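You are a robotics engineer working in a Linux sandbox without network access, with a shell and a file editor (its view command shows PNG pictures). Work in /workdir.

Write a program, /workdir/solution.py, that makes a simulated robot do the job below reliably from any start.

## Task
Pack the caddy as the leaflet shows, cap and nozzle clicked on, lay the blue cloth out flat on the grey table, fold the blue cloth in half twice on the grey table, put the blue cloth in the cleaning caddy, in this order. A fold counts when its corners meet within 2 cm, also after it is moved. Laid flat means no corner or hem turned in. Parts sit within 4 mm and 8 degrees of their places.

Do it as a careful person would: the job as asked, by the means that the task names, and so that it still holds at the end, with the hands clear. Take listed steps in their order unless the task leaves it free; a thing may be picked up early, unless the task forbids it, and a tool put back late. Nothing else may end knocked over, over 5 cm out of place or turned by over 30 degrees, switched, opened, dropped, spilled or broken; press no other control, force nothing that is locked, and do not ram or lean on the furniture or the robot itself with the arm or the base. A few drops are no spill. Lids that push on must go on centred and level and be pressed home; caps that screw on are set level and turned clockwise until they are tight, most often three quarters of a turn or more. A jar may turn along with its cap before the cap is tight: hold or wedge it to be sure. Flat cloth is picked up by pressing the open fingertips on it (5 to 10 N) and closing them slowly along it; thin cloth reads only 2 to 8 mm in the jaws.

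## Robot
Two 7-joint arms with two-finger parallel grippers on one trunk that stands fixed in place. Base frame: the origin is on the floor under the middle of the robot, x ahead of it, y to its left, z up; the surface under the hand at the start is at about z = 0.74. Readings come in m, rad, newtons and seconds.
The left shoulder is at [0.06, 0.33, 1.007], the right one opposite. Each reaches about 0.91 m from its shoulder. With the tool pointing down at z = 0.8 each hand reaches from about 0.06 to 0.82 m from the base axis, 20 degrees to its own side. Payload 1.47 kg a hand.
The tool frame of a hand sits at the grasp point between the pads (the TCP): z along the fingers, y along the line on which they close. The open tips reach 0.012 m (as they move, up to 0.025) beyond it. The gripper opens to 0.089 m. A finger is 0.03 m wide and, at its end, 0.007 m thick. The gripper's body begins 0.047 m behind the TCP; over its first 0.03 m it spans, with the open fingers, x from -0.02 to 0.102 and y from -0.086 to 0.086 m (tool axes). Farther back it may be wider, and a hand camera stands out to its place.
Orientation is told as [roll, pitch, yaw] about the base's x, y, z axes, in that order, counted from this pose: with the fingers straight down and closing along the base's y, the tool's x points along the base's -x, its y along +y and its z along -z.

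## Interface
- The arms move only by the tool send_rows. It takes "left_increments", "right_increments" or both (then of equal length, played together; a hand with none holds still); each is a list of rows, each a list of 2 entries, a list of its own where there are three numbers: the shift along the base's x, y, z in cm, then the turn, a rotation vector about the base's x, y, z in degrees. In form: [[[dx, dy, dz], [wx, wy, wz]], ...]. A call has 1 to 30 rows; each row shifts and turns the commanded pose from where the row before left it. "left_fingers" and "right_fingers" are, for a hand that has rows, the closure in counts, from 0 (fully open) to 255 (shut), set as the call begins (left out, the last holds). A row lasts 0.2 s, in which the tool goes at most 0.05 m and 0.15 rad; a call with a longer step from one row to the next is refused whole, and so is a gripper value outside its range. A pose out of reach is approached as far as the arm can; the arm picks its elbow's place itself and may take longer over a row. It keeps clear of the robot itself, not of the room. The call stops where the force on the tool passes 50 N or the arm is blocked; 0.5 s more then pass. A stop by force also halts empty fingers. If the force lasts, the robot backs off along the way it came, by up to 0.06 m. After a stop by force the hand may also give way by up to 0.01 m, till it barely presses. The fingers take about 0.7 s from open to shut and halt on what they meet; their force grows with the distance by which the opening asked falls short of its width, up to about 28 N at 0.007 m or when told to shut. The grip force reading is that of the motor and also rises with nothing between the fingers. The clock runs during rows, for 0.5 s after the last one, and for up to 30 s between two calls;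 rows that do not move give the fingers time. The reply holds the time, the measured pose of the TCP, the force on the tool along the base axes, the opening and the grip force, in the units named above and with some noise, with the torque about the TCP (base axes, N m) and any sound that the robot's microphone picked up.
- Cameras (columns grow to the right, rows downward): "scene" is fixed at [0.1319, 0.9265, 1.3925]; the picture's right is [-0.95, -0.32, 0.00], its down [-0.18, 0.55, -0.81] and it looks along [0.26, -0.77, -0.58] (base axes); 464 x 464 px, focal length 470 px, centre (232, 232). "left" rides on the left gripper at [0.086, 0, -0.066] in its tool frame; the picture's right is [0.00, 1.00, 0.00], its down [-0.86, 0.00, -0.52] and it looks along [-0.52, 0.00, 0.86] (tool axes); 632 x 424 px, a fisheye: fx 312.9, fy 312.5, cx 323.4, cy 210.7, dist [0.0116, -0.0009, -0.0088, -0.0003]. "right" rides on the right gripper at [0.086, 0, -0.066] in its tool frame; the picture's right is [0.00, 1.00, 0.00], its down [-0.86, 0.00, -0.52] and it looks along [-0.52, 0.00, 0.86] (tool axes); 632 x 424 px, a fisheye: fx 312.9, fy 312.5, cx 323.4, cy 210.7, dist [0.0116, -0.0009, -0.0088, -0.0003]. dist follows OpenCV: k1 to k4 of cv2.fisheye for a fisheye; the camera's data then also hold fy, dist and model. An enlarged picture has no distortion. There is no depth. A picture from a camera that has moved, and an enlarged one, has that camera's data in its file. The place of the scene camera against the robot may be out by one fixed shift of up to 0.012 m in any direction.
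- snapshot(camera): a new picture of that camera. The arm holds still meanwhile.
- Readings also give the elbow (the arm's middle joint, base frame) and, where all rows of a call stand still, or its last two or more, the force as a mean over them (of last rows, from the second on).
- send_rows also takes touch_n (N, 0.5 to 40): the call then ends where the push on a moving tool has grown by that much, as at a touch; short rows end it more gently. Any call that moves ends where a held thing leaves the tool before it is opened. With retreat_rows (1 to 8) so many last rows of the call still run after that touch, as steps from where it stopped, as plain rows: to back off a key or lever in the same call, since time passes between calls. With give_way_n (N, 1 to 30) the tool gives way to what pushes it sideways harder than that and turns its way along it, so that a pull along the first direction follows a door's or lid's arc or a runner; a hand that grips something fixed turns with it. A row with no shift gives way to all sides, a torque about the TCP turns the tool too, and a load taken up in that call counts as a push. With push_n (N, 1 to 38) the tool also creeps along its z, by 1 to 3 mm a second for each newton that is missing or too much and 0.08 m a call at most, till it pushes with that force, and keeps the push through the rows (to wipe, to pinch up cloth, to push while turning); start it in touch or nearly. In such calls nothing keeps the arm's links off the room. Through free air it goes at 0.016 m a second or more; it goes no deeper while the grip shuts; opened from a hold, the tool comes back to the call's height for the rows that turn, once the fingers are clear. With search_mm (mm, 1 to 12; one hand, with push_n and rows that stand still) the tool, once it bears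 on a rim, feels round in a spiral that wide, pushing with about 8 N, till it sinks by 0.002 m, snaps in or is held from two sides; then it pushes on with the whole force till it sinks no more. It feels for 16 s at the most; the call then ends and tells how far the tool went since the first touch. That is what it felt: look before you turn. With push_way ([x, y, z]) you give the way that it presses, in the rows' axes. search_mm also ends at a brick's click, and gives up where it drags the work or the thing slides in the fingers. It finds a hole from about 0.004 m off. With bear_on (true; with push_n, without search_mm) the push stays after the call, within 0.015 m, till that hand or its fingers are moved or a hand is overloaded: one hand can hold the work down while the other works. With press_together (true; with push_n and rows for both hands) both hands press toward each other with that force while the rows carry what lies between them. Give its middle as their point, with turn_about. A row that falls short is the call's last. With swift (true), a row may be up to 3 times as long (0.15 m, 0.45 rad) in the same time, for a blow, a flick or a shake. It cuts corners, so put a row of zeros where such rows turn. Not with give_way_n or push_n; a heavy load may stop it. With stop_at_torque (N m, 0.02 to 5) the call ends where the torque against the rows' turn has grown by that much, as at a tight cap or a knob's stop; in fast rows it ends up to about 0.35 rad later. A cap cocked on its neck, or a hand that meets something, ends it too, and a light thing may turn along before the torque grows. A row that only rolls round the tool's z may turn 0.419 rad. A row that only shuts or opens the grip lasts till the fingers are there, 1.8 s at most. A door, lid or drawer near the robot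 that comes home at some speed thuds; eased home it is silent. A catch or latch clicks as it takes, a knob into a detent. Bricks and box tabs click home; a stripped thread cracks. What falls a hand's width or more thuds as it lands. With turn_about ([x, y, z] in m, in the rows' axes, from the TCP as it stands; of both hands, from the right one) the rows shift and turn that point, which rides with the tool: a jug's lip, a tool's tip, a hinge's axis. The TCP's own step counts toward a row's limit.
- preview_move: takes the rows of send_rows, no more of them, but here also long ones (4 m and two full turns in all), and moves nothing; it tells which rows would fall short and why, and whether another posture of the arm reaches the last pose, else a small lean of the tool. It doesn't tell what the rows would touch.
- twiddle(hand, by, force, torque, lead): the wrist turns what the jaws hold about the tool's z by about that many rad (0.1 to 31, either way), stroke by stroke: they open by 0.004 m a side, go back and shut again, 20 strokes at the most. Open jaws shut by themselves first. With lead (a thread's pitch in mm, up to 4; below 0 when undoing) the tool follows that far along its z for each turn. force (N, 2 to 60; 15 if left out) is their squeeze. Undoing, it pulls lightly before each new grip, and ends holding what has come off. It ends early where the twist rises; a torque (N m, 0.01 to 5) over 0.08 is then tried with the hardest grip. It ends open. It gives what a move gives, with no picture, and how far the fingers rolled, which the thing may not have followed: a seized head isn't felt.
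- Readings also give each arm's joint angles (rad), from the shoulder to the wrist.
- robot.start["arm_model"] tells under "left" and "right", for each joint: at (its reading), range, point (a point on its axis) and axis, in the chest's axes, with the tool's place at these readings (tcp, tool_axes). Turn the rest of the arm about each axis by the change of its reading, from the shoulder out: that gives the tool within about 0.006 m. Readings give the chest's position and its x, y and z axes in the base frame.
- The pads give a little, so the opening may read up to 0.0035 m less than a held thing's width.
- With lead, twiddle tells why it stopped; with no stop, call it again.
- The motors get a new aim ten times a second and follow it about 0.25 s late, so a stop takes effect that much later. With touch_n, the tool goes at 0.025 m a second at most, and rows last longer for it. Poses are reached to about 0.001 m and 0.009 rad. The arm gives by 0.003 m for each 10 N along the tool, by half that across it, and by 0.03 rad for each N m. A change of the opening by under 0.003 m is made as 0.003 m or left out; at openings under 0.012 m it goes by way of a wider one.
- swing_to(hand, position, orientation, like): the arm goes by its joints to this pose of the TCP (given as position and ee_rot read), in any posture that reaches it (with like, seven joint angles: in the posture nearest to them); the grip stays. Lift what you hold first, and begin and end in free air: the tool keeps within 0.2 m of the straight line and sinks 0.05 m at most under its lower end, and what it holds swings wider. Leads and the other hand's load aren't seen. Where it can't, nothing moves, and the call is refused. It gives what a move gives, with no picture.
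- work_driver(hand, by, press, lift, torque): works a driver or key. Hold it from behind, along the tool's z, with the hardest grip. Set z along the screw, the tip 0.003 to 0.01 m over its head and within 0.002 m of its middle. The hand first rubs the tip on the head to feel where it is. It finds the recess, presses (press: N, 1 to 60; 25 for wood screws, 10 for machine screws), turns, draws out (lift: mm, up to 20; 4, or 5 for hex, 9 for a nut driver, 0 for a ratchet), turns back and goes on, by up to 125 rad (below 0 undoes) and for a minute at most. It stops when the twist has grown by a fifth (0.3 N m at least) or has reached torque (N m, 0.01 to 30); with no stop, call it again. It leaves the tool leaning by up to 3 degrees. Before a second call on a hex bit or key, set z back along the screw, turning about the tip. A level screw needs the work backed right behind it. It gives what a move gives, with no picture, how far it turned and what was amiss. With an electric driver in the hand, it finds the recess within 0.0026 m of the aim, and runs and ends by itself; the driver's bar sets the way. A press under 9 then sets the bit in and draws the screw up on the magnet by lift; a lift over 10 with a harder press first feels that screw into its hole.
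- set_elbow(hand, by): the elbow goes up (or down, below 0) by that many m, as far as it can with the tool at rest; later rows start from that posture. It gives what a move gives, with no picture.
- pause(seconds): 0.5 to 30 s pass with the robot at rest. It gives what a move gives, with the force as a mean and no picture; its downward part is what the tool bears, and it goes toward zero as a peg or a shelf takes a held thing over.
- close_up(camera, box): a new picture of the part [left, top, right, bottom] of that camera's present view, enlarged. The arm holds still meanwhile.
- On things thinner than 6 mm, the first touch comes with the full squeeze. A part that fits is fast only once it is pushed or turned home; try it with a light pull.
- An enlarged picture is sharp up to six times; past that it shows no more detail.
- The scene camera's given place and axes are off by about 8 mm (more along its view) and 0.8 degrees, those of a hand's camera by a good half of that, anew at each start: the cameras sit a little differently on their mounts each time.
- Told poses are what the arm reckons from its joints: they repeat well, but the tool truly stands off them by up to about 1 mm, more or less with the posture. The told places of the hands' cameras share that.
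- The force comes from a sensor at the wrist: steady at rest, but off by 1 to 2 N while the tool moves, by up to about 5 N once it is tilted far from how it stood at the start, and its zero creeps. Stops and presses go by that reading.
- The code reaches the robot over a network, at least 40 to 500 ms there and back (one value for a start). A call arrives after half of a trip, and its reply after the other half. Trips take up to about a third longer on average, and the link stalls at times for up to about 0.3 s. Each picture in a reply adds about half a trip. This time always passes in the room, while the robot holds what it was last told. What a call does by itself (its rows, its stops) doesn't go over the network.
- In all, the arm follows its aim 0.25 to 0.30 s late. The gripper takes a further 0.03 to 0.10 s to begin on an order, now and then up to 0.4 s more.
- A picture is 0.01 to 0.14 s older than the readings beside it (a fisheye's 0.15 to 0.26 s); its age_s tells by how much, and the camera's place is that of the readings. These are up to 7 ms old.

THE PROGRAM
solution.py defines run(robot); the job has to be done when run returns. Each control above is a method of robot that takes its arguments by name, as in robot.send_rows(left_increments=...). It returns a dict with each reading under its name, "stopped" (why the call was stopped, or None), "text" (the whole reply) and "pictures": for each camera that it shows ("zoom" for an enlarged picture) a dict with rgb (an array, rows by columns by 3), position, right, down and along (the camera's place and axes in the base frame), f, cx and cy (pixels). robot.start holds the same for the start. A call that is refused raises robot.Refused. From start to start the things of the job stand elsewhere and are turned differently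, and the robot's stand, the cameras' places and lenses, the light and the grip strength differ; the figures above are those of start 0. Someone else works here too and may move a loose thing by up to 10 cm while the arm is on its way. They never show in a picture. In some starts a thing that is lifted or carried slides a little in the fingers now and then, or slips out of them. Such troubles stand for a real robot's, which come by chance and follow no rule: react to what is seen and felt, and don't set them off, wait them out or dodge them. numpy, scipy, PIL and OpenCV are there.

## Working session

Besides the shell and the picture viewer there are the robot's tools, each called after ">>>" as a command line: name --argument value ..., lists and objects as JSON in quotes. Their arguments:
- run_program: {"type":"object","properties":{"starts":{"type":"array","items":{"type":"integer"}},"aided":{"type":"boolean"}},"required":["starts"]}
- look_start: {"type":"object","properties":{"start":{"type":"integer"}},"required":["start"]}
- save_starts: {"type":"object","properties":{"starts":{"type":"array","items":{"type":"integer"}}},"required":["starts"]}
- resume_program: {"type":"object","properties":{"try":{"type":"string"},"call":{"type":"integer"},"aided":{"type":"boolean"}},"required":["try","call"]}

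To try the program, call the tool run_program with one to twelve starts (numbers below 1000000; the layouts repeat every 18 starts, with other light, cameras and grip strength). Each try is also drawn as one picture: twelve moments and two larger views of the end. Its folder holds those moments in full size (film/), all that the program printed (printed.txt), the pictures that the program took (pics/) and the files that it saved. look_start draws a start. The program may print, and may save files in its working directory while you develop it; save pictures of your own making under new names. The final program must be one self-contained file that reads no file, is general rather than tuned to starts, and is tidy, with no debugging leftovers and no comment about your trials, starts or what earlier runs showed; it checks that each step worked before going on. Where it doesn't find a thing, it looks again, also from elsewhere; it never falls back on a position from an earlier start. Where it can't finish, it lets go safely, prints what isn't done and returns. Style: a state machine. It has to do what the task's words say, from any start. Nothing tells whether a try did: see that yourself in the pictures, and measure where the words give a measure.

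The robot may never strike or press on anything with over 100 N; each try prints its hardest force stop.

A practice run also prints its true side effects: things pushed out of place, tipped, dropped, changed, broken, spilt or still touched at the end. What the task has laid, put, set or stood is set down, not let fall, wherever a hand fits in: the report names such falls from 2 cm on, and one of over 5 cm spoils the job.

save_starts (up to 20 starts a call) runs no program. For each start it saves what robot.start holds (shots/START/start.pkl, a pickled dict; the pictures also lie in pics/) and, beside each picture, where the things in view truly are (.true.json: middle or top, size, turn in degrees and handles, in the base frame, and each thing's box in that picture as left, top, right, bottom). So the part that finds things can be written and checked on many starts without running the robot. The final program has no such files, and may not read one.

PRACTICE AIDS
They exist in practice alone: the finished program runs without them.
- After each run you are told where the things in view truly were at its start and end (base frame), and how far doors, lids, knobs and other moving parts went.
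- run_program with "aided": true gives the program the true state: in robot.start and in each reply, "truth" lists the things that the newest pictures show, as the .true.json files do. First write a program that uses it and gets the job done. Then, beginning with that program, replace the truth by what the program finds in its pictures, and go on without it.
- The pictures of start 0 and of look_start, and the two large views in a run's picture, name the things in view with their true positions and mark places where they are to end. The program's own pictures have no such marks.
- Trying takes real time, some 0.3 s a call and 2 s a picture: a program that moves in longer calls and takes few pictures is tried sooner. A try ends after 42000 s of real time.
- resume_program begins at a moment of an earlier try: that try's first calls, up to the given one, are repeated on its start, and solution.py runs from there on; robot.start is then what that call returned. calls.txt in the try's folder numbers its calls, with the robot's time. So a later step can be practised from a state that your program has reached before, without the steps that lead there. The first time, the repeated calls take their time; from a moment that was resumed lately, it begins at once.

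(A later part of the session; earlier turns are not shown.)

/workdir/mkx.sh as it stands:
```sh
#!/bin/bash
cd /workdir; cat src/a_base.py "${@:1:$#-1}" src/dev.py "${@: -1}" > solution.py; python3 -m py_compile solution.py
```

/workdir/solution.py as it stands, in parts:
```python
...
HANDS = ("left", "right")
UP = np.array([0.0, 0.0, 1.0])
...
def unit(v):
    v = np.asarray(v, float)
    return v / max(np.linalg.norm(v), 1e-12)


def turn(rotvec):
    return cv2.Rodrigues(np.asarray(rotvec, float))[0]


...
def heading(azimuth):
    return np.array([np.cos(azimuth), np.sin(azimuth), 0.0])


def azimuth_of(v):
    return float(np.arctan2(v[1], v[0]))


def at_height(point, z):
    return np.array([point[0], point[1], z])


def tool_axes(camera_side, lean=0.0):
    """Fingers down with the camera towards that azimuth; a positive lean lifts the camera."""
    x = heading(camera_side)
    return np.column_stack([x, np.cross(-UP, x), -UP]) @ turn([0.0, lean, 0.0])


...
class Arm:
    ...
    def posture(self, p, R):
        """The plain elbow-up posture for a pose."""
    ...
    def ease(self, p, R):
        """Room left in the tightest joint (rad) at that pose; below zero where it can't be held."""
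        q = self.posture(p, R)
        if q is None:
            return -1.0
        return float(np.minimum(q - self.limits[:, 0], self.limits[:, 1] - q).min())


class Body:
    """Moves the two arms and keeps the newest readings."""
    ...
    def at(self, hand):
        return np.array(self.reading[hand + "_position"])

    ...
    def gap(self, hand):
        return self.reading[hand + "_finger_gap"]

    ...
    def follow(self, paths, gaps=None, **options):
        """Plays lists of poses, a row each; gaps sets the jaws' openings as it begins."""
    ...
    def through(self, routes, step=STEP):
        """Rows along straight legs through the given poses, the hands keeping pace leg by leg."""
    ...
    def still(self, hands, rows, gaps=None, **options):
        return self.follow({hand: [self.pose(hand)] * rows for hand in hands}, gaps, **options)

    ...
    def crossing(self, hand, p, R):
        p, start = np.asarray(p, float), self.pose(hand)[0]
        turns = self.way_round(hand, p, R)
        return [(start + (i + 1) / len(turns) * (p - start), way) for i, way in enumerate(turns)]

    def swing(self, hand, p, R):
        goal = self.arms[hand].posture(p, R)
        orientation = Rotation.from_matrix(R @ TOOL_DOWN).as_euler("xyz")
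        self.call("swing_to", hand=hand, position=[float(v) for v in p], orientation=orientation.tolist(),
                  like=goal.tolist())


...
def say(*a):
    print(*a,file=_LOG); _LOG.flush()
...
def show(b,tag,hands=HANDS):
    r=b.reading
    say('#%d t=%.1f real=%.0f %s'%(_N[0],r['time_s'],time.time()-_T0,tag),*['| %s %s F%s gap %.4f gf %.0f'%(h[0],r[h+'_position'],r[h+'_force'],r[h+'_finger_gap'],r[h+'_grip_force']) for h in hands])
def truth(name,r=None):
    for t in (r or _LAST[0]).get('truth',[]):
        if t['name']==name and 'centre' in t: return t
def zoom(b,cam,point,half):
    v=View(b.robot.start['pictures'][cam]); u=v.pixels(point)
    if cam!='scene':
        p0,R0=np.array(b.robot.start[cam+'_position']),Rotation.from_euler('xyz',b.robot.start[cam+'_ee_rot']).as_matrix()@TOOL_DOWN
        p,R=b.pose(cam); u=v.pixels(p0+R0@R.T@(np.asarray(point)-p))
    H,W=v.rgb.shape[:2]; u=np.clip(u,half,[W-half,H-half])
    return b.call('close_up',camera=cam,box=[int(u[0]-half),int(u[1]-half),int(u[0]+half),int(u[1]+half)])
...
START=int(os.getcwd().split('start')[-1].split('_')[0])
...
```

```bash
cd /workdir && cat runs/011_start34/log.txt | cut -c1-230; echo; cat runs/011_start43/log.txt | cut -c1-230; ls runs/011_start43
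```

```text
layout 16 (2, 0.06, 1)
#5 t=12.9 real=55 pressed | l [0.5534, -0.0527, 0.7654] F[-1.6, 1.0, 8.0] gap 0.0409 gf 1 | r [0.425, -0.2022, 0.7663] F[-1.3, -0.6, 10.3] gap 0.0405 gf 1
#6 t=18.9 real=157 shut | l [0.5542, -0.0536, 0.7665] F[-0.5, -0.3, 6.4] gap 0.0029 gf 28 | r [0.4251, -0.2029, 0.7673] F[-0.4, -0.2, 7.8] gap 0.0036 gf 5
#7 t=22.4 real=213 lifted | l [0.338, 0.1066, 1.1148] F[-0.3, 0.1, -0.1] gap 0.0029 gf 28 | r [0.338, -0.1656, 1.1159] F[0.1, 0.2, -0.2] gap 0.0032 gf 3
   #8 send_rows STOP stopped in row 1 (left hand): the force on the tool changed by as much as was asked; the commanded pose now li
#8 t=24.2 real=237 stretched | l [0.3392, 0.12, 1.1168] F[0.0, -0.2, -0.3] gap 0.0029 gf 28 | r [0.3388, -0.1804, 1.1175] F[-0.1, 0.2, -0.1] gap 0.0029 gf 3
    hang [[0.351, 0.152, 0.771], [0.342, -0.165, 0.779], [0.339, -0.191, 1.093], [0.34, 0.148, 1.092]] open 0.09 top 1.107
    FLAT [[0.285, 0.173, 0.741], [0.288, -0.172, 0.741], [0.636, -0.187, 0.741], [0.635, 0.16, 0.741]] open 0.98 top 0.747
sides [0.345, 0.348, 0.347, 0.35]
#13 t=36.4 real=345 pressed | l [0.461, 0.1481, 0.7625] F[-1.1, 1.3, 8.2] gap 0.0612 gf 1 | r [0.4627, -0.1603, 0.7636] F[-1.2, -0.6, 7.4] gap 0.0604 gf 2
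#14 t=42.3 real=427 shut | l [0.4616, 0.1472, 0.7665] F[-1.1, 0.4, 8.1] gap 0.0032 gf 4 | r [0.4632, -0.1603, 0.7674] F[-1.4, 0.6, 7.1] gap 0.0025 gf 29
    pinched [[0.305, 0.174, 0.741], [0.312, -0.176, 0.741], [0.618, -0.189, 0.741], [0.616, 0.164, 0.741]] open 0.9 top 0.764
#15 t=45.8 real=476 hang | l [0.2679, 0.1251, 0.9409] F[0.2, 0.1, -0.2] gap 0.0029 gf 5 | r [0.2684, -0.1849, 0.9417] F[-0.1, 0.2, -0.4] gap 0.0025 gf 28
    hang [[0.268, 0.15, 0.755], [0.268, -0.197, 0.763], [0.267, -0.212, 0.759], [0.27, 0.138, 0.759]] open 0.08 top 0.934
#17 t=49.4 real=521 down | l [0.4483, 0.1258, 0.7903] F[-0.1, -0.3, 0.1] gap 0.0029 gf 4 | r [0.4494, -0.185, 0.7899] F[-0.5, 0.4, 0.1] gap 0.0025 gf 29
    held [[0.292, 0.147, 0.742], [0.304, -0.2, 0.742], [0.306, -0.215, 0.741], [0.3, 0.139, 0.741]] open 0.47 top 0.782
    FOLD1 [[0.292, 0.147, 0.742], [0.304, -0.2, 0.742], [0.306, -0.215, 0.741], [0.3, 0.139, 0.741]] open 0.5 top 0.758
miss1 [ 0.008 -0.008 -0.001] [ 0.002 -0.015 -0.001]
#24 t=59.5 real=568 pressed | r [0.3822, -0.0294, 0.764] F[-1.3, -0.7, 4.9] gap 0.0608 gf 1
#25 t=65.5 real=645 shut | r [0.3827, -0.0278, 0.7683] F[-0.9, 1.1, 6.9] gap 0.0036 gf 9
    pinched [[0.28, 0.108, 0.742], [0.304, -0.179, 0.741], [0.307, -0.198, 0.741], [0.289, 0.101, 0.741]] open 0.42 top 0.793
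#26 t=68.4 real=679 hang | r [0.3777, 0.1105, 0.9399] F[-0.1, 0.2, -0.6] gap 0.0032 gf 9
    hang [[0.281, 0.159, 0.792], [0.308, 0.098, 0.761], [0.286, 0.09, 0.744], [0.292, 0.142, 0.789]] open 0.09 top 0.94
#28 t=71.8 real=725 down | r [0.3832, -0.0702, 0.7966] F[-0.3, 0.0, -0.1] gap 0.0032 gf 9
    held [[0.267, 0.046, 0.743], [0.313, 0.02, 0.741], [0.29, 0.018, 0.741], [0.281, 0.047, 0.743]] open 0.21 top 0.805
    FOLD2 [[0.267, 0.047, 0.742], [0.313, 0.02, 0.741], [0.29, 0.019, 0.741], [0.28, 0.048, 0.743]] open 0.24 top 0.786
spread2 0.0533 centre [ 0.0865 -0.0515  0.0072]
entry [-0.7863 -0.6178  0.    ] 1.2962731382636377
#36 t=82.5 real=781 pressed | r [0.3756, -0.0817, 0.767] F[-0.6, 0.0, 5.1] gap 0.0503 gf 1
#37 t=84.7 real=815 shut | r [0.3773, -0.0815, 0.7698] F[0.2, -1.2, 7.9] gap 0.0032 gf 28
    pinched [[0.279, 0.037, 0.746], [0.32, 0.013, 0.741], [0.297, 0.014, 0.741], [0.29, 0.044, 0.743]] open 0.21 top 0.782
#38 t=87.7 real=860 up | r [0.3731, -0.0125, 1.0161] F[-0.5, 0.2, -0.3] gap 0.0032 gf 28
    up [[0.285, -0.008, 0.87], [0.303, -0.038, 0.854], [0.307, -0.036, 0.815], [0.31, -0.013, 0.854]] open 0.08 top 1.026
#41 t=95.6 real=965 in | r [0.4333, -0.5032, 0.7994] F[-0.5, 0.2, -0.5] gap 0.0032 gf 28
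    in [[0.461, -0.357, 0.747], [0.462, -0.361, 0.746], [0.508, -0.337, 0.755], [0.485, -0.362, 0.749]] open 0.22 top 0.809
    END [[0.455, -0.358, 0.746], [0.462, -0.361, 0.746], [0.508, -0.337, 0.754], [0.485, -0.362, 0.75]] open 0.28 top 0.782
spread3 0.057 centre [0.006 0.006 0.007]

layout 7 (1, 0.02, 0)
#5 t=13.3 real=62 pressed | l [0.5816, -0.005, 0.7657] F[-0.9, 0.6, 7.7] gap 0.0400 gf 2 | r [0.4309, -0.1436, 0.7646] F[-0.6, 0.9, 7.5] gap 0.0409 gf 1
#6 t=14.8 real=87 shut | l [0.5819, -0.0058, 0.7665] F[-0.4, -0.6, 6.0] gap 0.0025 gf 27 | r [0.4318, -0.1441, 0.7659] F[1.1, 0.1, 6.8] gap 0.0025 gf 28
#7 t=18.5 real=149 lifted | l [0.3385, 0.0767, 1.1149] F[0.6, 0.3, -0.4] gap 0.0025 gf 28 | r [0.337, -0.196, 1.116] F[-0.2, 0.4, -0.6] gap 0.0025 gf 28
   #8 send_rows STOP stopped in row 1 (right hand): the force on the tool changed by as much as was asked; the commanded pose now l
#8 t=20.5 real=181 stretched | l [0.3398, 0.1008, 1.119] F[0.2, -1.2, 0.1] gap 0.0025 gf 28 | r [0.3389, -0.2211, 1.1192] F[-0.1, 1.2, -0.1] gap 0.0025 gf 28
    hang [[0.335, 0.125, 0.772], [0.342, -0.211, 0.783], [0.34, -0.237, 1.095], [0.347, 0.102, 1.081]] open 0.07 top 1.111
    FLAT [[0.283, 0.125, 0.741], [0.292, -0.217, 0.741], [0.638, -0.236, 0.741], [0.636, 0.114, 0.741]] open 0.98 top 0.749
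sides [0.342, 0.347, 0.35, 0.353]
#13 t=31.6 real=289 pressed | l [0.3001, 0.1067, 0.7648] F[1.0, -0.5, 6.6] gap 0.0403 gf 0 | r [0.3089, -0.1986, 0.7646] F[1.4, -1.1, 8.7] gap 0.0409 gf 1
#14 t=33.0 real=312 shut | l [0.3004, 0.1063, 0.7662] F[0.5, 0.2, 7.1] gap 0.0025 gf 28 | r [0.3082, -0.1987, 0.7662] F[1.1, -0.1, 6.1] gap 0.0028 gf 28
    pinched [[0.3, 0.124, 0.741], [0.309, -0.216, 0.743], [0.624, -0.235, 0.741], [0.62, 0.116, 0.741]] open 0.95 top 0.758
    hang [[0.267, 0.113, 1.098], [0.267, -0.231, 1.099], [0.224, -0.249, 0.782], [0.208, 0.099, 0.788]] open 0.19 top 1.115
#16 t=40.2 real=422 over | l [0.3877, 0.0937, 0.8375] F[0.6, 0.2, -0.1] gap 0.0025 gf 28 | r [0.3883, -0.2133, 0.8381] F[0.2, 0.4, 0.0] gap 0.0028 gf 28
    over [[0.387, 0.112, 0.813], [0.388, -0.23, 0.815], [0.259, -0.251, 0.743], [0.259, 0.099, 0.759]] open 0.61 top 0.831
#17 t=42.1 real=451 down | l [0.3012, 0.0768, 0.7898] F[0.7, 0.0, -0.1] gap 0.0025 gf 28 | r [0.2999, -0.2281, 0.7903] F[0.0, 0.3, -0.3] gap 0.0028 gf 28
    held [[0.301, 0.095, 0.765], [0.3, -0.245, 0.767], [0.248, -0.253, 0.743], [0.26, 0.096, 0.759]] open 0.51 top 0.783
    FOLD1 [[0.271, 0.098, 0.75], [0.272, -0.247, 0.743], [0.248, -0.253, 0.743], [0.255, 0.098, 0.752]] open 0.51 top 0.759
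miss1 [-0.016  0.     0.002] [-0.024 -0.006  0.   ]
#25 t=55.4 real=522 pressed | l [0.4094, 0.0812, 0.7662] F[-0.8, 1.9, 9.5] gap 0.0403 gf 2 | r [0.2899, 0.0836, 0.7659] F[-1.0, -1.4, 7.1] gap 0.0403 gf 1
#26 t=61.3 real=617 shut | l [0.4088, 0.0811, 0.7674] F[-0.6, 1.1, 5.6] gap 0.0040 gf 3 | r [0.2913, 0.0833, 0.7671] F[0.6, -1.5, 7.1] gap 0.0037 gf 28
    pinched [[0.27, 0.084, 0.772], [0.263, -0.228, 0.743], [0.239, -0.233, 0.743], [0.263, 0.084, 0.75]] open 0.48 top 0.772
    hang [[0.269, 0.052, 1.126], [0.268, 0.059, 0.777], [0.245, 0.063, 0.772], [0.26, 0.053, 1.103]] open 0.07 top 1.126
   #29 send_rows TEXT left hand out of reach, approached as far as the arm can: row 12 (row 12: joint 1 at its end (1 is at the shoulder); short by 0.016 m and 0.0 rad)
#29 t=67.5 real=692 over | l [0.4075, -0.1167, 0.944] F[0.1, 0.3, -0.3] gap 0.0025 gf 28 | r [0.2875, -0.1276, 0.9341] F[-0.2, 0.0, -0.3] gap 0.0037 gf 28
    over [[0.267, -0.126, 0.939], [0.261, 0.019, 0.741], [0.239, 0.045, 0.741], [0.259, -0.127, 0.917]] open 0.27 top 0.939
#30 t=70.2 real=723 down | l [0.3938, 0.0012, 0.7983] F[-0.1, 0.4, 0.1] gap 0.0025 gf 28 | r [0.2735, -0.0099, 0.7973] F[-0.5, 0.0, -0.3] gap 0.0037 gf 28
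    held [[0.253, -0.008, 0.802], [0.261, 0.019, 0.741], [0.239, 0.045, 0.741], [0.246, -0.01, 0.78]] open 0.28 top 0.802
    FOLD2 [[0.253, 0.04, 0.752], [0.26, 0.019, 0.741], [0.238, 0.045, 0.741], [0.231, 0.036, 0.746]] open 0.28 top 0.773
spread2 0.0341 centre [ 0.0855 -0.078   0.001 ]
entry [-0.8192 -0.5735  0.    ] 1.2894529944316377
#38 t=84.4 real=788 pressed | r [0.3309, -0.1073, 0.7657] F[-1.0, -0.4, 2.7] gap 0.0505 gf 0
#39 t=86.5 real=821 shut | r [0.3325, -0.106, 0.768] F[0.7, 0.8, 5.9] gap 0.0124 gf 26
    pinched [[0.258, 0.026, 0.752], [0.264, 0.007, 0.741], [0.242, 0.033, 0.741], [0.235, 0.022, 0.746]] open 0.24 top 0.77
#40 t=89.3 real=855 up | r [0.3308, -0.0381, 1.0143] F[0.1, -0.1, -0.8] gap 0.0115 gf 23
    up [[0.301, -0.023, 0.843], [0.292, -0.069, 0.817], [0.392, 0.028, 0.743], [0.309, 0.025, 0.741]] open 0.14 top 1.01
#43 t=97.8 real=952 in | r [0.4095, -0.5561, 0.7999] F[0.0, 0.3, -0.1] gap 0.0115 gf 24
    in [[0.464, -0.418, 0.746], [0.521, -0.431, 0.746], [0.673, -0.48, 0.743], [0.656, -0.419, 0.742]] open 0.27 top 0.805
    END [[0.463, -0.417, 0.746], [0.521, -0.43, 0.746], [0.673, -0.48, 0.743], [0.66, -0.42, 0.745]] open 0.28 top 0.803
spread3 0.2192 centre [0.072 0.032 0.018]
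calls.pkl
calls.txt
film
film.png
log.txt
pics
printed.txt
solution.py
```

```bash
cd /workdir && ls runs/011_start34/pics runs/011_start43/pics runs/011_start16/pics && python3 mont.py v/m.png 3 0.8 runs/011_start34/pics/*zoom*.png 2>&1 | tail -2; cat mont.py
```

```text
runs/011_start16/pics:
000_left.json
000_left.png
000_right.json
000_right.png
000_scene.json
000_scene.png
021_zoom.json
021_zoom.png
026_zoom.json
026_zoom.png
027_zoom.json
027_zoom.png
036_zoom.json
036_zoom.png
044_zoom.json
044_zoom.png
052_zoom.json
052_zoom.png
059_zoom.json
059_zoom.png

runs/011_start34/pics:
000_left.json
000_left.png
000_right.json
000_right.png
000_scene.json
000_scene.png
022_zoom.json
022_zoom.png
027_zoom.json
027_zoom.png
028_zoom.json
028_zoom.png
036_zoom.json
036_zoom.png
043_zoom.json
043_zoom.png
052_zoom.json
052_zoom.png
058_zoom.json
058_zoom.png

runs/011_start43/pics:
000_left.json
000_left.png
000_right.json
000_right.png
000_scene.json
000_scene.png
027_zoom.json
027_zoom.png
028_zoom.json
028_zoom.png
038_zoom.json
038_zoom.png
047_zoom.json
047_zoom.png
055_zoom.json
055_zoom.png
062_zoom.json
062_zoom.png
import sys,cv2,numpy as np
def mont(files,out,cols=3,scale=1.0,labels=None):
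    ims=[cv2.imread(f) if isinstance(f,str) else f for f in files]
    if scale!=1: ims=[cv2.resize(i,None,fx=scale,fy=scale,interpolation=cv2.INTER_AREA if scale<1 else cv2.INTER_CUBIC) for i in ims]
    h=max(i.shape[0] for i in ims); w=max(i.shape[1] for i in ims)
    rows=(len(ims)+cols-1)//cols
    M=np.zeros((rows*h,cols*w,3),np.uint8)
    for k,i in enumerate(ims):
        i=i.copy()
        l=labels[k] if labels else (files[k][-28:] if isinstance(files[k],str) else str(k))
        cv2.putText(i,l,(3,12),cv2.FONT_HERSHEY_SIMPLEX,0.4,(0,0,0),3);cv2.putText(i,l,(3,12),cv2.FONT_HERSHEY_SIMPLEX,0.4,(255,255,255),1)
        M[k//cols*h:k//cols*h+i.shape[0],k%cols*w:k%cols*w+i.shape[1]]=i
    cv2.imwrite(out,M)
if __name__=='__main__':
    mont(sys.argv[4:],sys.argv[1],int(sys.argv[2]),float(sys.argv[3]))
```

View /workdir/v/m.png

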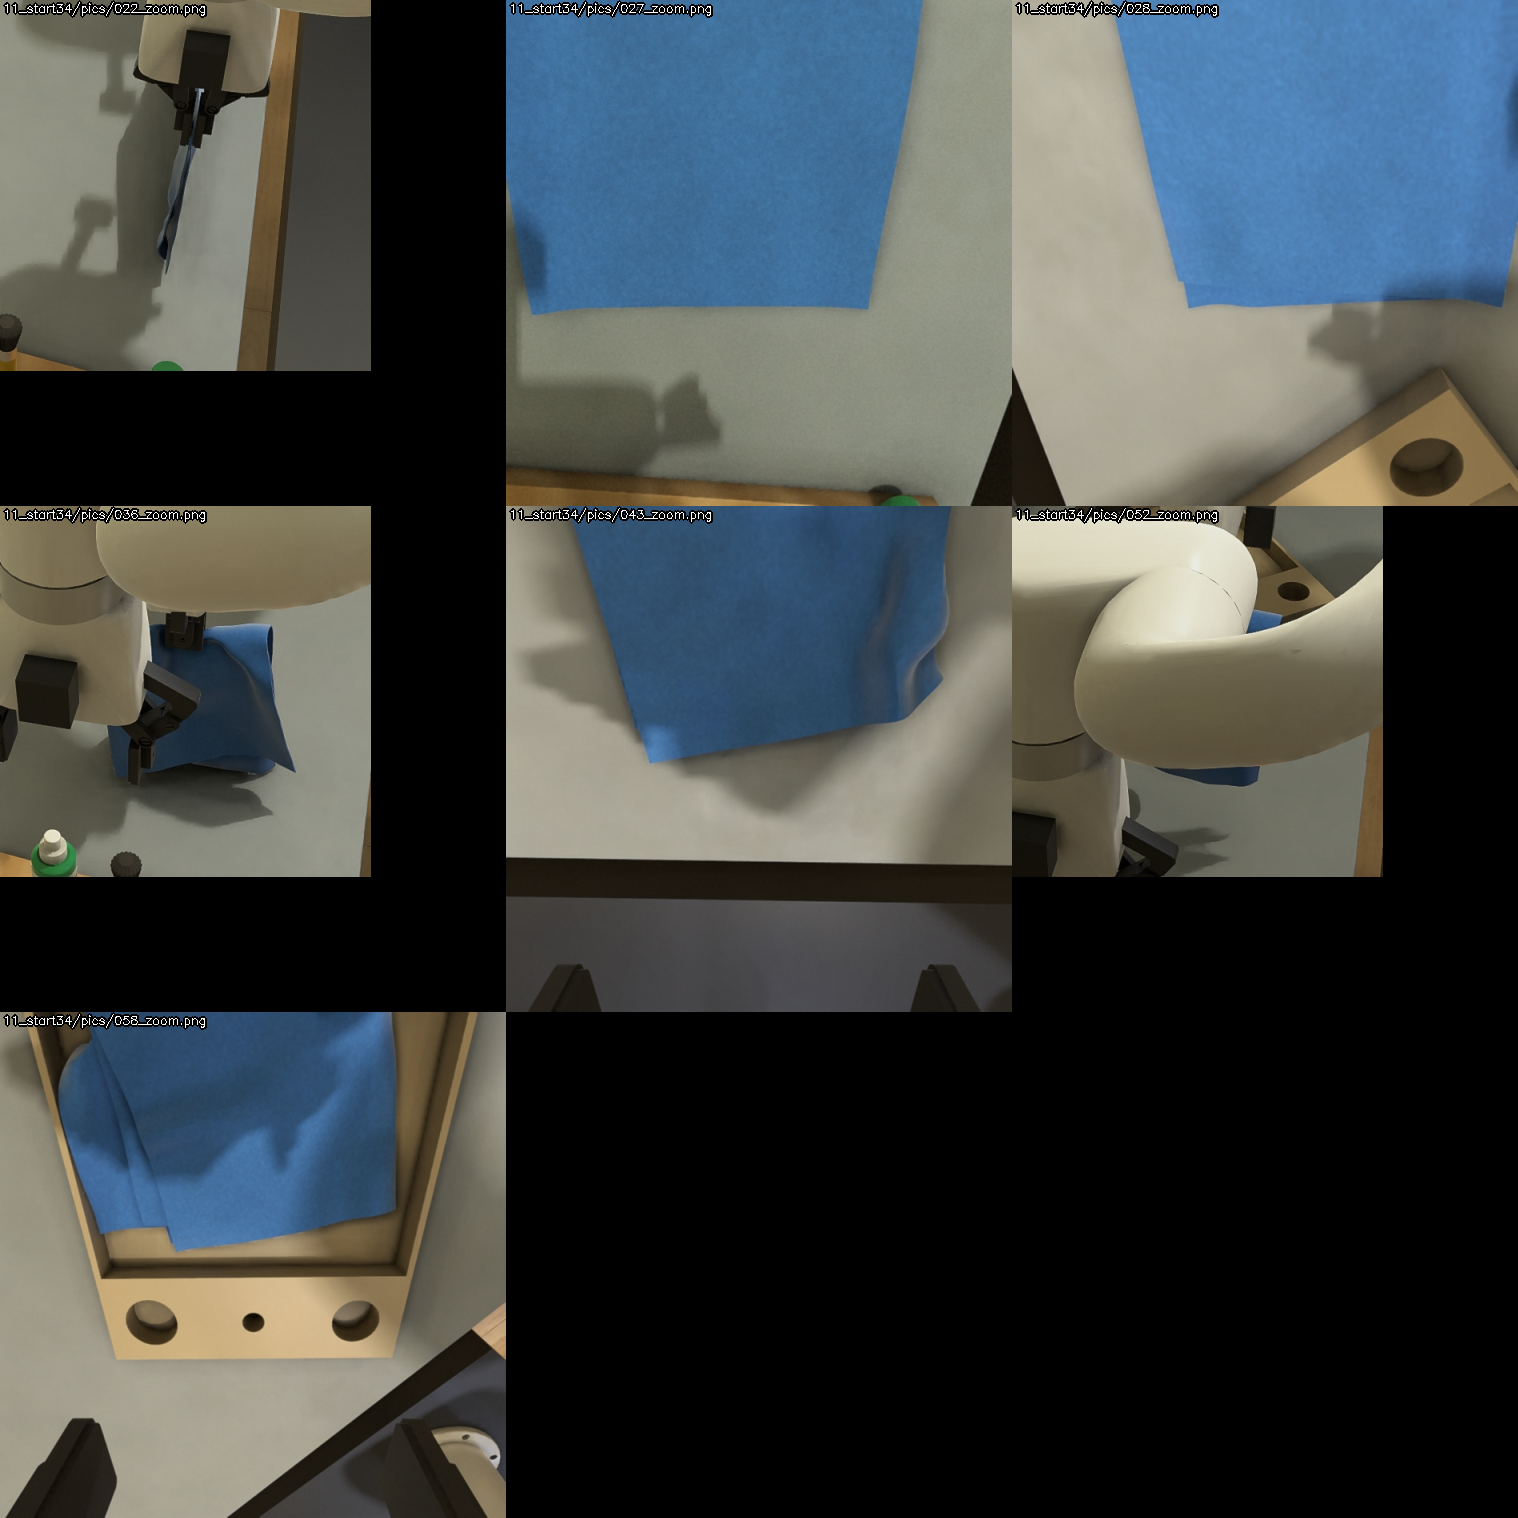

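```bash
cd /workdir && for s in 16 9 25; do echo == $s; sed -n '/FOLD1/,/FOLD2/p' runs/011_start$s/log.txt | cut -c1-200; done; for s in 7 25 9 27 16 34 43 45 52 15 12 63; do grep -h -E "FLAT" runs/011_start$s/log.txt; grep -h miss1 runs/011_start$s/log.txt; done | python3 -c "
import sys,re,numpy as np
for l in sys.stdin:
    if 'FLAT' in l:
        C=np.array(eval(re.search(r'\[\[.*\]\]',l).group()))[:,:2]
        print([round(float(np.linalg.norm(C[i]-C[(i+1)%4])),3) for i in range(4)],round(float(np.linalg.norm(C[0]-C[2])),3),round(float(np.linalg.norm(C[1]-C[3])),3),end=' ')
    else: print(l.strip())
"
```

```text
== 16
    FOLD1 [[0.291, 0.146, 0.742], [0.304, -0.199, 0.742], [0.306, -0.215, 0.741], [0.304, 0.139, 0.741]] open 0.5 top 0.758
miss1 [ 0.013 -0.007 -0.001] [ 0.002 -0.016 -0.001]
#25 t=58.2 real=580 pressed | l [0.4417, -0.0289, 0.7633] F[-0.7, 0.5, 4.6] gap 0.0600 gf 0 | r [0.3192, -0.0314, 0.7638] F[-1.1, -0.8, 4.4] gap 0.0600 gf 0
#26 t=64.1 real=661 shut | l [0.4422, -0.0298, 0.7674] F[-0.3, 0.6, 7.1] gap 0.0076 gf 8 | r [0.3213, -0.0308, 0.7714] F[0.2, -0.3, 6.6] gap 0.0076 gf 22
    pinched [[0.304, 0.13, 0.742], [0.302, -0.174, 0.742], [0.303, -0.191, 0.741], [0.315, 0.124, 0.741]] open 0.44 top 0.765
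#27 t=68.4 real=727 hang | l [0.438, 0.1116, 0.9423] F[-0.4, 0.3, -0.4] gap 0.0024 gf 28 | r [0.3158, 0.107, 0.9415] F[-0.1, -0.5, -0.1] gap 0.0048 gf 28
    hang [[0.292, 0.101, 0.759], [0.303, 0.083, 0.77], [0.304, 0.081, 0.755], [0.307, 0.099, 0.757]] open 0.08 top 0.935
#29 t=72.2 real=788 down | l [0.4414, -0.0683, 0.7944] F[-0.1, -0.2, -0.1] gap 0.0024 gf 28 | r [0.3198, -0.0717, 0.7952] F[-0.1, -0.1, 0.2] gap 0.0048 gf 28
    held [[0.293, 0.079, 0.741], [0.304, 0.023, 0.741], [0.301, 0.041, 0.741], [0.305, 0.078, 0.741]] open 0.23 top 0.789
    FOLD2 [[0.292, 0.079, 0.741], [0.304, 0.023, 0.741], [0.301, 0.041, 0.741], [0.305, 0.077, 0.741]] open 0.27 top 0.766
== 9
    FOLD1 [[0.306, 0.154, 0.743], [0.307, -0.193, 0.742], [0.308, -0.214, 0.741], [0.307, 0.145, 0.741]] open 0.51 top 0.763
miss1 [ 0.001 -0.009 -0.002] [ 0.001 -0.021 -0.001]
#25 t=56.8 real=539 pressed | l [0.4467, -0.0275, 0.7647] F[-1.2, 0.9, 7.3] gap 0.0508 gf 1 | r [0.3252, -0.0265, 0.7653] F[-0.4, -1.5, 7.5] gap 0.0504 gf 1
#26 t=62.6 real=622 shut | l [0.4473, -0.0286, 0.7669] F[-0.4, -1.5, 5.8] gap 0.0022 gf 28 | r [0.3257, -0.0253, 0.7673] F[-0.2, 0.8, 6.7] gap 0.0040 gf 4
    pinched [[0.311, 0.136, 0.742], [0.31, -0.175, 0.743], [0.314, -0.204, 0.741], [0.313, 0.138, 0.741]] open 0.45 top 0.769
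#27 t=66.9 real=670 hang | l [0.446, 0.1127, 0.9404] F[-0.2, -0.2, -0.6] gap 0.0022 gf 28 | r [0.3236, 0.112, 0.9408] F[0.0, 0.1, -0.4] gap 0.0025 gf 28
    hang [[0.299, 0.131, 0.757], [0.316, 0.102, 0.761], [0.443, 0.009, 0.741], [0.439, 0.166, 0.749]] open 0.15 top 0.933
#29 t=70.6 real=716 down | l [0.447, -0.0669, 0.7951] F[-0.4, 0.1, -0.2] gap 0.0022 gf 28 | r [0.3249, -0.067, 0.7945] F[0.1, 0.2, -0.2] gap 0.0025 gf 28
    held [[0.288, 0.076, 0.741], [0.316, 0.034, 0.741], [0.462, -0.026, 0.741], [0.481, 0.146, 0.748]] open 0.3 top 0.79
    FOLD2 [[0.287, 0.077, 0.741], [0.316, 0.034, 0.741], [0.462, -0.025, 0.741], [0.481, 0.146, 0.748]] open 0.32 top 0.786
== 25
    FOLD1 [[0.296, 0.119, 0.743], [0.305, -0.226, 0.743], [0.304, -0.243, 0.741], [0.302, 0.113, 0.741]] open 0.51 top 0.755
miss1 [ 0.006 -0.006 -0.002] [-0.001 -0.017 -0.002]
#25 t=52.1 real=476 pressed | l [0.443, -0.0586, 0.7663] F[-1.1, 1.3, 7.6] gap 0.0403 gf 1 | r [0.3204, -0.058, 0.7665] F[-1.7, -1.1, 10.3] gap 0.0408 gf 1
#26 t=58.0 real=568 shut | l [0.4433, -0.0589, 0.7673] F[0.1, 0.9, 6.2] gap 0.0029 gf 6 | r [0.321, -0.0578, 0.7671] F[0.5, 0.9, 6.0] gap 0.0031 gf 4
    pinched [[0.298, 0.104, 0.743], [0.307, -0.209, 0.743], [0.304, -0.232, 0.741], [0.308, 0.106, 0.741]] open 0.46 top 0.762
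#27 t=62.4 real=630 hang | l [0.4393, 0.0811, 0.9398] F[0.0, 0.2, -0.3] gap 0.0024 gf 5 | r [0.3176, 0.081, 0.9418] F[0.1, -0.1, 0.0] gap 0.0029 gf 3
    hang [[0.291, 0.079, 0.756], [0.308, 0.076, 0.761], [0.421, -0.018, 0.742], [0.394, 0.112, 0.743]] open 0.14 top 0.933
#29 t=66.2 real=675 down | l [0.443, -0.0973, 0.7962] F[-0.2, 0.2, 0.0] gap 0.0024 gf 5 | r [0.3209, -0.0982, 0.7951] F[0.1, -0.1, 0.2] gap 0.0029 gf 4
    held [[0.286, 0.05, 0.741], [0.308, 0.037, 0.741], [0.419, -0.042, 0.741], [0.443, 0.106, 0.744]] open 0.28 top 0.79
    FOLD2 [[0.286, 0.05, 0.741], [0.308, 0.037, 0.741], [0.42, -0.042, 0.741], [0.442, 0.106, 0.744]] open 0.31 top 0.789
[0.342, 0.346, 0.35, 0.354] 0.505 0.478 miss1 [ 0.004 -0.006 -0.002] [ 0.    -0.018 -0.002]
[0.341, 0.347, 0.351, 0.355] 0.505 0.48 miss1 [ 0.006 -0.006 -0.002] [-0.001 -0.017 -0.002]
[0.341, 0.349, 0.356, 0.355] 0.507 0.483 miss1 [ 0.001 -0.009 -0.002] [ 0.001 -0.021 -0.001]
[0.342, 0.348, 0.353, 0.355] 0.506 0.483 miss1 [ 0.003 -0.006 -0.002] [ 0.001 -0.018 -0.002]
[0.344, 0.348, 0.346, 0.352] 0.503 0.479 miss1 [ 0.013 -0.007 -0.001] [ 0.002 -0.016 -0.001]
[0.345, 0.348, 0.347, 0.35] 0.503 0.48 miss1 [ 0.008 -0.008 -0.001] [ 0.002 -0.015 -0.001]
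[0.342, 0.347, 0.35, 0.353] 0.506 0.477 miss1 [-0.016  0.     0.002] [-0.024 -0.006  0.   ]
[0.34, 0.348, 0.351, 0.355] 0.505 0.481 miss1 [-0.003  0.004 -0.002] [-0.014 -0.007 -0.002]
[0.344, 0.349, 0.347, 0.352] 0.504 0.48 miss1 [0.005 0.001 0.   ] [-0.008 -0.002 -0.002]
[0.346, 0.343, 0.334, 0.353] 0.5 0.472 miss1 [-0.012  0.     0.004] [-0.02   0.002  0.002]
[0.346, 0.346, 0.336, 0.327] 0.501 0.457 miss1 [ 0.003 -0.008 -0.008] [-0.024  0.006  0.002]
[0.345, 0.342, 0.35, 0.354] 0.506 0.477 miss1 [-0.016  0.005  0.007] [-0.028 -0.005 -0.003]
```

```bash
cd /workdir && cat > exp/lib8.py <<'EOF'
EDGE={0:(-80,-20),2:(-70,-5),3:(-60,-20),6:(-55,-10),7:(-78,-15),9:(-92,-22),10:(-105,-5),11:(-50,0),12:(-55,5),15:(-92,-25),16:(-60,5),17:(-75,-5)}
YC={0:-.08,2:.02,3:-.04,6:-.03,7:-.06,9:-.03,10:-.1,11:-.07,12:-.02,15:-.04,16:-.03,17:-.1}
SG={'left':1,'right':-1}; X=np.array([1.,0,0]); Y=np.array([0,1.,0])
IN={'left':tool_axes(-np.pi/2),'right':tool_axes(np.pi/2)}; OUT={'left':IN['right'],'right':IN['left']}
B=[None]
def corners(tag):
    t=truth('blue cloth'); C=np.array(t['own_corners'])
    say('   ',tag,t['own_corners'],'open',t['lies_open'],'top',t['top_z']); return C
def spread(C): return round(1000*max(np.linalg.norm((p-q)[:2]) for p in C for q in C))
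def go(routes,step=.048,gaps=None,**k): return B[0].follow(B[0].through(routes,step),gaps,**k)
def press(hs,up=0,n=7):
    b=B[0]
    go({h:[(at_height(b.at(h),.7755+up),None)] for h in hs},0.03)
    go({h:[(at_height(b.at(h),.7675+up),None)]*3 for h in hs},push_n=n); show(b,'pressed',hs)
def pinch(hs,up=0,plain=False):
    b=B[0]; press(hs,up)
    if plain: go({h:[(b.at(h)+[0,0,.0005],None)]*2 for h in hs},gaps={h:0 for h in hs})
    else: b.still(hs,2,{h:0 for h in hs},push_n=7)
    show(b,'shut',hs)
def plough(hs,out,g,steps,up=0):
    """out: outward direction; inner finger stays"""
    b=B[0]; press(hs,up)
    for k in range(1,steps):
        go({h:[(b.at(h)-out*g/steps/2,None)] for h in hs},gaps={h:g*(1-k/steps) for h in hs},push_n=7); show(b,'step',hs)
    b.still(hs,2,{h:0 for h in hs},push_n=7); show(b,'shut',hs)
def rel(hs,pts,d,step=.03,gaps=None):
    b=B[0]; go({h:[(at_height(b.at(h)+t*d,z),None) for t,z in pts] for h in hs},step,gaps)
def let_go(hs,d,run=.05,gap=.05):
    b=B[0]; go({h:[(b.at(h)+run*d,None),(b.at(h)+run*d+[0,0,.03],None)] for h in hs},.025,{h:gap for h in hs})
def leaning(R,out,deg): return turn(np.cross(UP,out)*np.radians(deg))@R
def lay_flat(robot):
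    b=B[0]=Body(robot); s=START%18
    for h,y in(('left',.17),('right',-.22)): b.swing(h,np.array([.42,y,1.0]),tool_axes(0))
    a3,a2=np.radians(EDGE[s]); R={'left':tool_axes(a3),'right':tool_axes(a2)}
    hs=HANDS; C=np.array(truth('blue cloth',robot.start)['own_corners'])
    for g,f in((.04,.005),(.05,.01),(.06,.01)):
        inn=g/2-f
        P={'left':C[3]+.018*heading(a3)+inn*heading(a3-np.pi/2),'right':C[2]+.018*heading(a2)+inn*heading(a2+np.pi/2)}
        go({h:b.crossing(h,at_height(P[h],.83),R[h]) for h in hs},gaps={h:g for h in hs})
        pinch(hs,plain=True); hs=[h for h in hs if b.gap(h)<.0005]
        if not hs: break
        go({h:[(b.at(h)+[0,0,.04],None)] for h in hs},gaps={h:.03 for h in hs}); C=corners('retry')
    yc=YC[s]
    go({h:[(b.at(h)+[0,0,.05],None),([.34,yc+SG[h]*.135,1.12],IN[h])] for h in HANDS},gaps={h:0 for h in HANDS}); show(b,'lifted')
    go({h:[([.34,yc+SG[h]*.175,1.12],None)] for h in HANDS},touch_n=2); show(b,'stretched'); corners('hang')
    if min(b.gap(h) for h in HANDS)<0.0003: raise Exception('dropped')
    w=(b.at('left')[1]-b.at('right')[1])/2-.002; xf=.595
    go({h:[([x,yc+SG[h]*w,z],None) for x,z in [(.23,1.12),(.24,1.085),(.29,1.045),(xf-.04,.82),(xf,.804)]] for h in HANDS},.035)
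    let_go(HANDS,X)
    C=corners('FLAT'); say('sides',[round(float(np.linalg.norm(C[i]-C[(i+1)%4])),3) for i in range(4)])
    return b,yc,C
def best_line(C):
    """fold line that brings 0 on 3 and 1 on 2"""
    M=C.mean(0); e0=unit(at_height((C[1]+C[2])-(C[0]+C[3]),0))
    def res(p):
        e=heading(azimuth_of(e0)+p[0]); n=np.cross(UP,e); m=M+p[1]*n
        f=lambda q:q-2*((q-m)@n)*n
        return np.r_[(f(C[0])-C[3])[:2],(f(C[1])-C[2])[:2]]
    p=least_squares(res,[0,0]).x; e=heading(azimuth_of(e0)+p[0]); return M+p[1]*np.cross(UP,e),e
def fold1(yc,C,d,ls=1.,gap=.04,x0=None):
    b=B[0]; L,Rr=(C[0]+C[3])/2,(C[1]+C[2])/2; m,e=best_line(C); n=np.cross(UP,e)
    L=L-ls*((L-m)@n)*n; Rr=Rr-ls*((Rr-m)@n)*n; e=unit(at_height(Rr-L,0))
    P={'left':L+.018*e,'right':Rr-.018*e}; R={'left':tool_axes(azimuth_of(e)),'right':tool_axes(azimuth_of(-e))}
    go({h:[(at_height(P[h],.82),R[h])] for h in HANDS},gaps={h:gap for h in HANDS}); pinch(HANDS,plain=True); corners('pinched')
    w=np.linalg.norm(b.at('left')-b.at('right'))/2; x0=x0 or (.27 if d>0 else .52)
    go({h:[(at_height(b.at(h),.94),None),([x0,yc+SG[h]*w,.945],IN[h])] for h in HANDS},.03,{h:0 for h in HANDS}); corners('hang')
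    rel(HANDS,[(.01,.925),(.03,.905),(.16,.80),(.20,.79)],d*X,.025)
    let_go(HANDS,d*X)
    C=corners('FOLD1'); say('miss1',1000*(C[3]-C[0])[:2],1000*(C[2]-C[1])[:2]); return C
def tray_of(robot):
    cad=np.array(truth('cleaning caddy',robot.start)['centre']); tray=np.array([t for t in robot.start['truth'] if t['name']=='cleaning caddy' and 'top' in t][0]['top'])
    return tray,unit(at_height(cad-tray,0))
def look(h,c,az,half=110):
    b=B[0]; go({h:b.crossing(h,at_height(c-.02*heading(az),.90),tool_axes(az))},gaps={h:.088}); zoom(b,h,c,half)
EOF
cat > exp/e8.py <<'EOF'
# (ls, fold2 gap, lean, steps, carry kind, carry gap, carry lean, carry steps)
VAR={7:(1,.05,0,1,'K3',.08,0,1),25:(0,.05,5,1,'K3',.06,0,1),43:(1,.05,5,4,'K5',.06,8,4),
     9:(1,.05,0,4,'K5',.06,8,1),27:(0,.06,0,1,'K1',.06,8,4),45:(1,.06,5,1,'K3',.088,0,1),
     16:(1,.05,10,1,'K5',.07,4,4),34:(0,.06,5,4,'K1',.06,4,1),52:(1,.045,3,3,'K3',.07,0,1),
     15:(1,.06,3,1,'K5',.06,12,1),12:(1,.05,3,1,'K1',.07,8,1),30:(0,.05,8,4,'K3',.08,0,1)}
def experiment(robot):
    ls,g,lean,steps,kind,cg,cl,cs=VAR[START]; say('layout',START%18,VAR[START])
    b,yc,C=lay_flat(robot)
    C=fold1(yc,C,-1,ls)
    # open edge far; left end
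    e=unit(at_height(C[0]+C[3]-C[1]-C[2],0)); n=np.cross(e,UP)      # e: +y, n: +x
    E=C[0]+e*max(0,(C[3]-C[0])@e)+n*min(0,(C[3]-C[0])@n); inn=g/2-.005+.024*np.sin(np.radians(-lean))
    P={'left':E-.018*n-inn*e,'right':E-.140*n-inn*e}
    R={'left':leaning(tool_axes(azimuth_of(n)),e,lean),'right':leaning(tool_axes(azimuth_of(-n)),e,lean)}
    go({h:[(at_height(b.at(h),.88),None)]+b.crossing(h,at_height(P[h],.90)+([.03,.10,0] if h=='left' else [-.02,-.05,0]),R[h]) for h in HANDS},gaps={h:g for h in HANDS})
    go({h:[(at_height(P[h],.84),None),(at_height(P[h],.80),None)] for h in HANDS})
    C1=C; plough(HANDS,e,g,steps,.002+g/2*np.sin(np.radians(lean))); C=corners('pinched')
    w=np.linalg.norm(b.at('left')-b.at('right'))/2; mid=(b.at('left')+b.at('right'))/2; sh=((C[0]+C[3])/2-b.at('left'))@n
    route={h:[(b.at(h)+[0,0,.03],None),(at_height(b.at(h)-.05*e,.95),tool_axes(azimuth_of(SG[h]*n)))] for h in HANDS}
    for k in range(1,5):
        a=azimuth_of(n)+(np.pi/2-azimuth_of(n))*k/4; m=(mid-.05*e)*(1-k/4)+np.array([.36,yc,0])*k/4
        for h in HANDS: route[h].append((at_height(m+SG[h]*w*heading(a),min(1.125,.95+.07*k)),tool_axes(a+(0 if h=='left' else np.pi))))
    go(route,.04,{h:0 for h in HANDS}); show(b,'hang'); C=corners('hang'); zoom(b,'scene',b.at('left')-[0,0,.17],110)
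    rel(HANDS,[(-.09,1.125),(-.08,1.09),(-.03,1.05),(.24,.85),(.10,.915),(.07,.90),(.02,.85)],X,.035); show(b,'over'); C=corners('over')
    for h in HANDS: zoom(b,h,(C[1]+C[2])/2,150)
    tgt=(C[1]+C[2])/2; A={'left':tgt+.042*X-sh*Y}; A['right']=A['left']-2*w*Y
    go({h:[(at_height(A[h]+.012*X,.822),None),(at_height(A[h],.807),None)] for h in HANDS},.02); show(b,'down'); corners('held')
    let_go(HANDS,-X)
    go({'left':[(b.at('left')+[.02,.04,.10],None),([.42,.33,1.02],None)],'right':[(b.at('right')+[0,-.02,.10],None)]},gaps={h:.085 for h in HANDS})
    h='right'; c=np.array(truth('blue cloth')['centre']); C=corners('FOLD2'); look(h,c,np.pi/2+.3,150)
    C=corners('FOLD2'); say('spread2',spread(C),'top-bottom',1000*((C[0]+C[3]-C[1]-C[2])/2)[:2],'centre',c-C.mean(0))
    tray,holes=tray_of(robot); side=np.cross(UP,holes); m=C.mean(0)
    diag=unit(-X+Y); tip=m+diag*max((C-m)@diag)
    if kind=='K3': o=diag; P=m-diag*(cg/2-.006-.015); ax=diag
    elif kind=='K5': o=diag; P=tip-diag*(cg/2-.005-.024*np.sin(np.radians(cl))); ax=np.cross(UP,diag)
    else: o=-X; P=m+o*max((C-m)@o)+Y*(min((C-m)@Y)-.018)-o*(cg/2-.005-.024*np.sin(np.radians(cl))); ax=Y
    best=None; arm=b.arms[h]
    for s1 in(1,-1):
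        for s2 in(1,-1):
            d=unit(-holes+s2*side); a0=azimuth_of(s1*ax); a1=a0+azimuth_of(d)-azimuth_of(diag)
            R0,R1=leaning(tool_axes(a0),o,cl),tool_axes(a1)
            score=min(arm.ease(at_height(P,.77),R0),arm.ease(at_height(tray-.15*d,1.0),R1),arm.ease(at_height(tray+.14*d,.8),R1))
            if score>0: score=min(score,.3)-.05*abs(arm.posture(at_height(P,.9),R0)[6]-arm.posture(at_height(tray,.9),R1)[6])+1
            if best is None or score>best[0]: best=(score,R0,R1,d,a0)
    score,R0,R1,d,a0=best; say('entry',d,score)
    go({h:b.crossing(h,at_height(P,.85),R0)},gaps={h:cg}); go({h:[(at_height(P,.81),None)]})
    plough([h],o,cg,cs,(0 if kind=='K3' else .003)+cg/2*np.sin(np.radians(cl))); corners('pinched')
    go({h:[(b.at(h)+[0,0,.03],None),(at_height(b.at(h)-.08*diag,.91),tool_axes(a0)),(at_height(b.at(h)-.12*diag,1.04),None)]},.03,{h:0}); show(b,'up',[h]); corners('up')
    zoom(b,'scene',b.at(h)-[0,0,.11],80)
    go({h:b.crossing(h,at_height(tray-.15*d,1.04),R1)},.035)
    go({h:[(at_height(tray+t*d,z),None) for t,z in[(-.15,1.0),(-.14,.975),(-.10,.95),(.06,.825),(.085,.808)]]},.025); show(b,'in',[h]); corners('in')
    let_go([h],d,.04,.055); go({h:[(b.at(h)+[0,0,.10],None)]})
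    go({h:[(at_height(tray,.96),None)]},gaps={h:.088}); zoom(b,h,tray,190)
    C=corners('END'); say('spread3',spread(C),'centre',np.array(truth('blue cloth')['centre'])-tray)
EOF
./mkx.sh exp/lib8.py exp/e8.py; sed -n '/^def experiment/,$p' solution.py | head -3
```

```text
def experiment(robot):
    ls,g,lean,steps,kind,cg,cl,cs=VAR[START]; say('layout',START%18,VAR[START])
    b,yc,C=lay_flat(robot)
```

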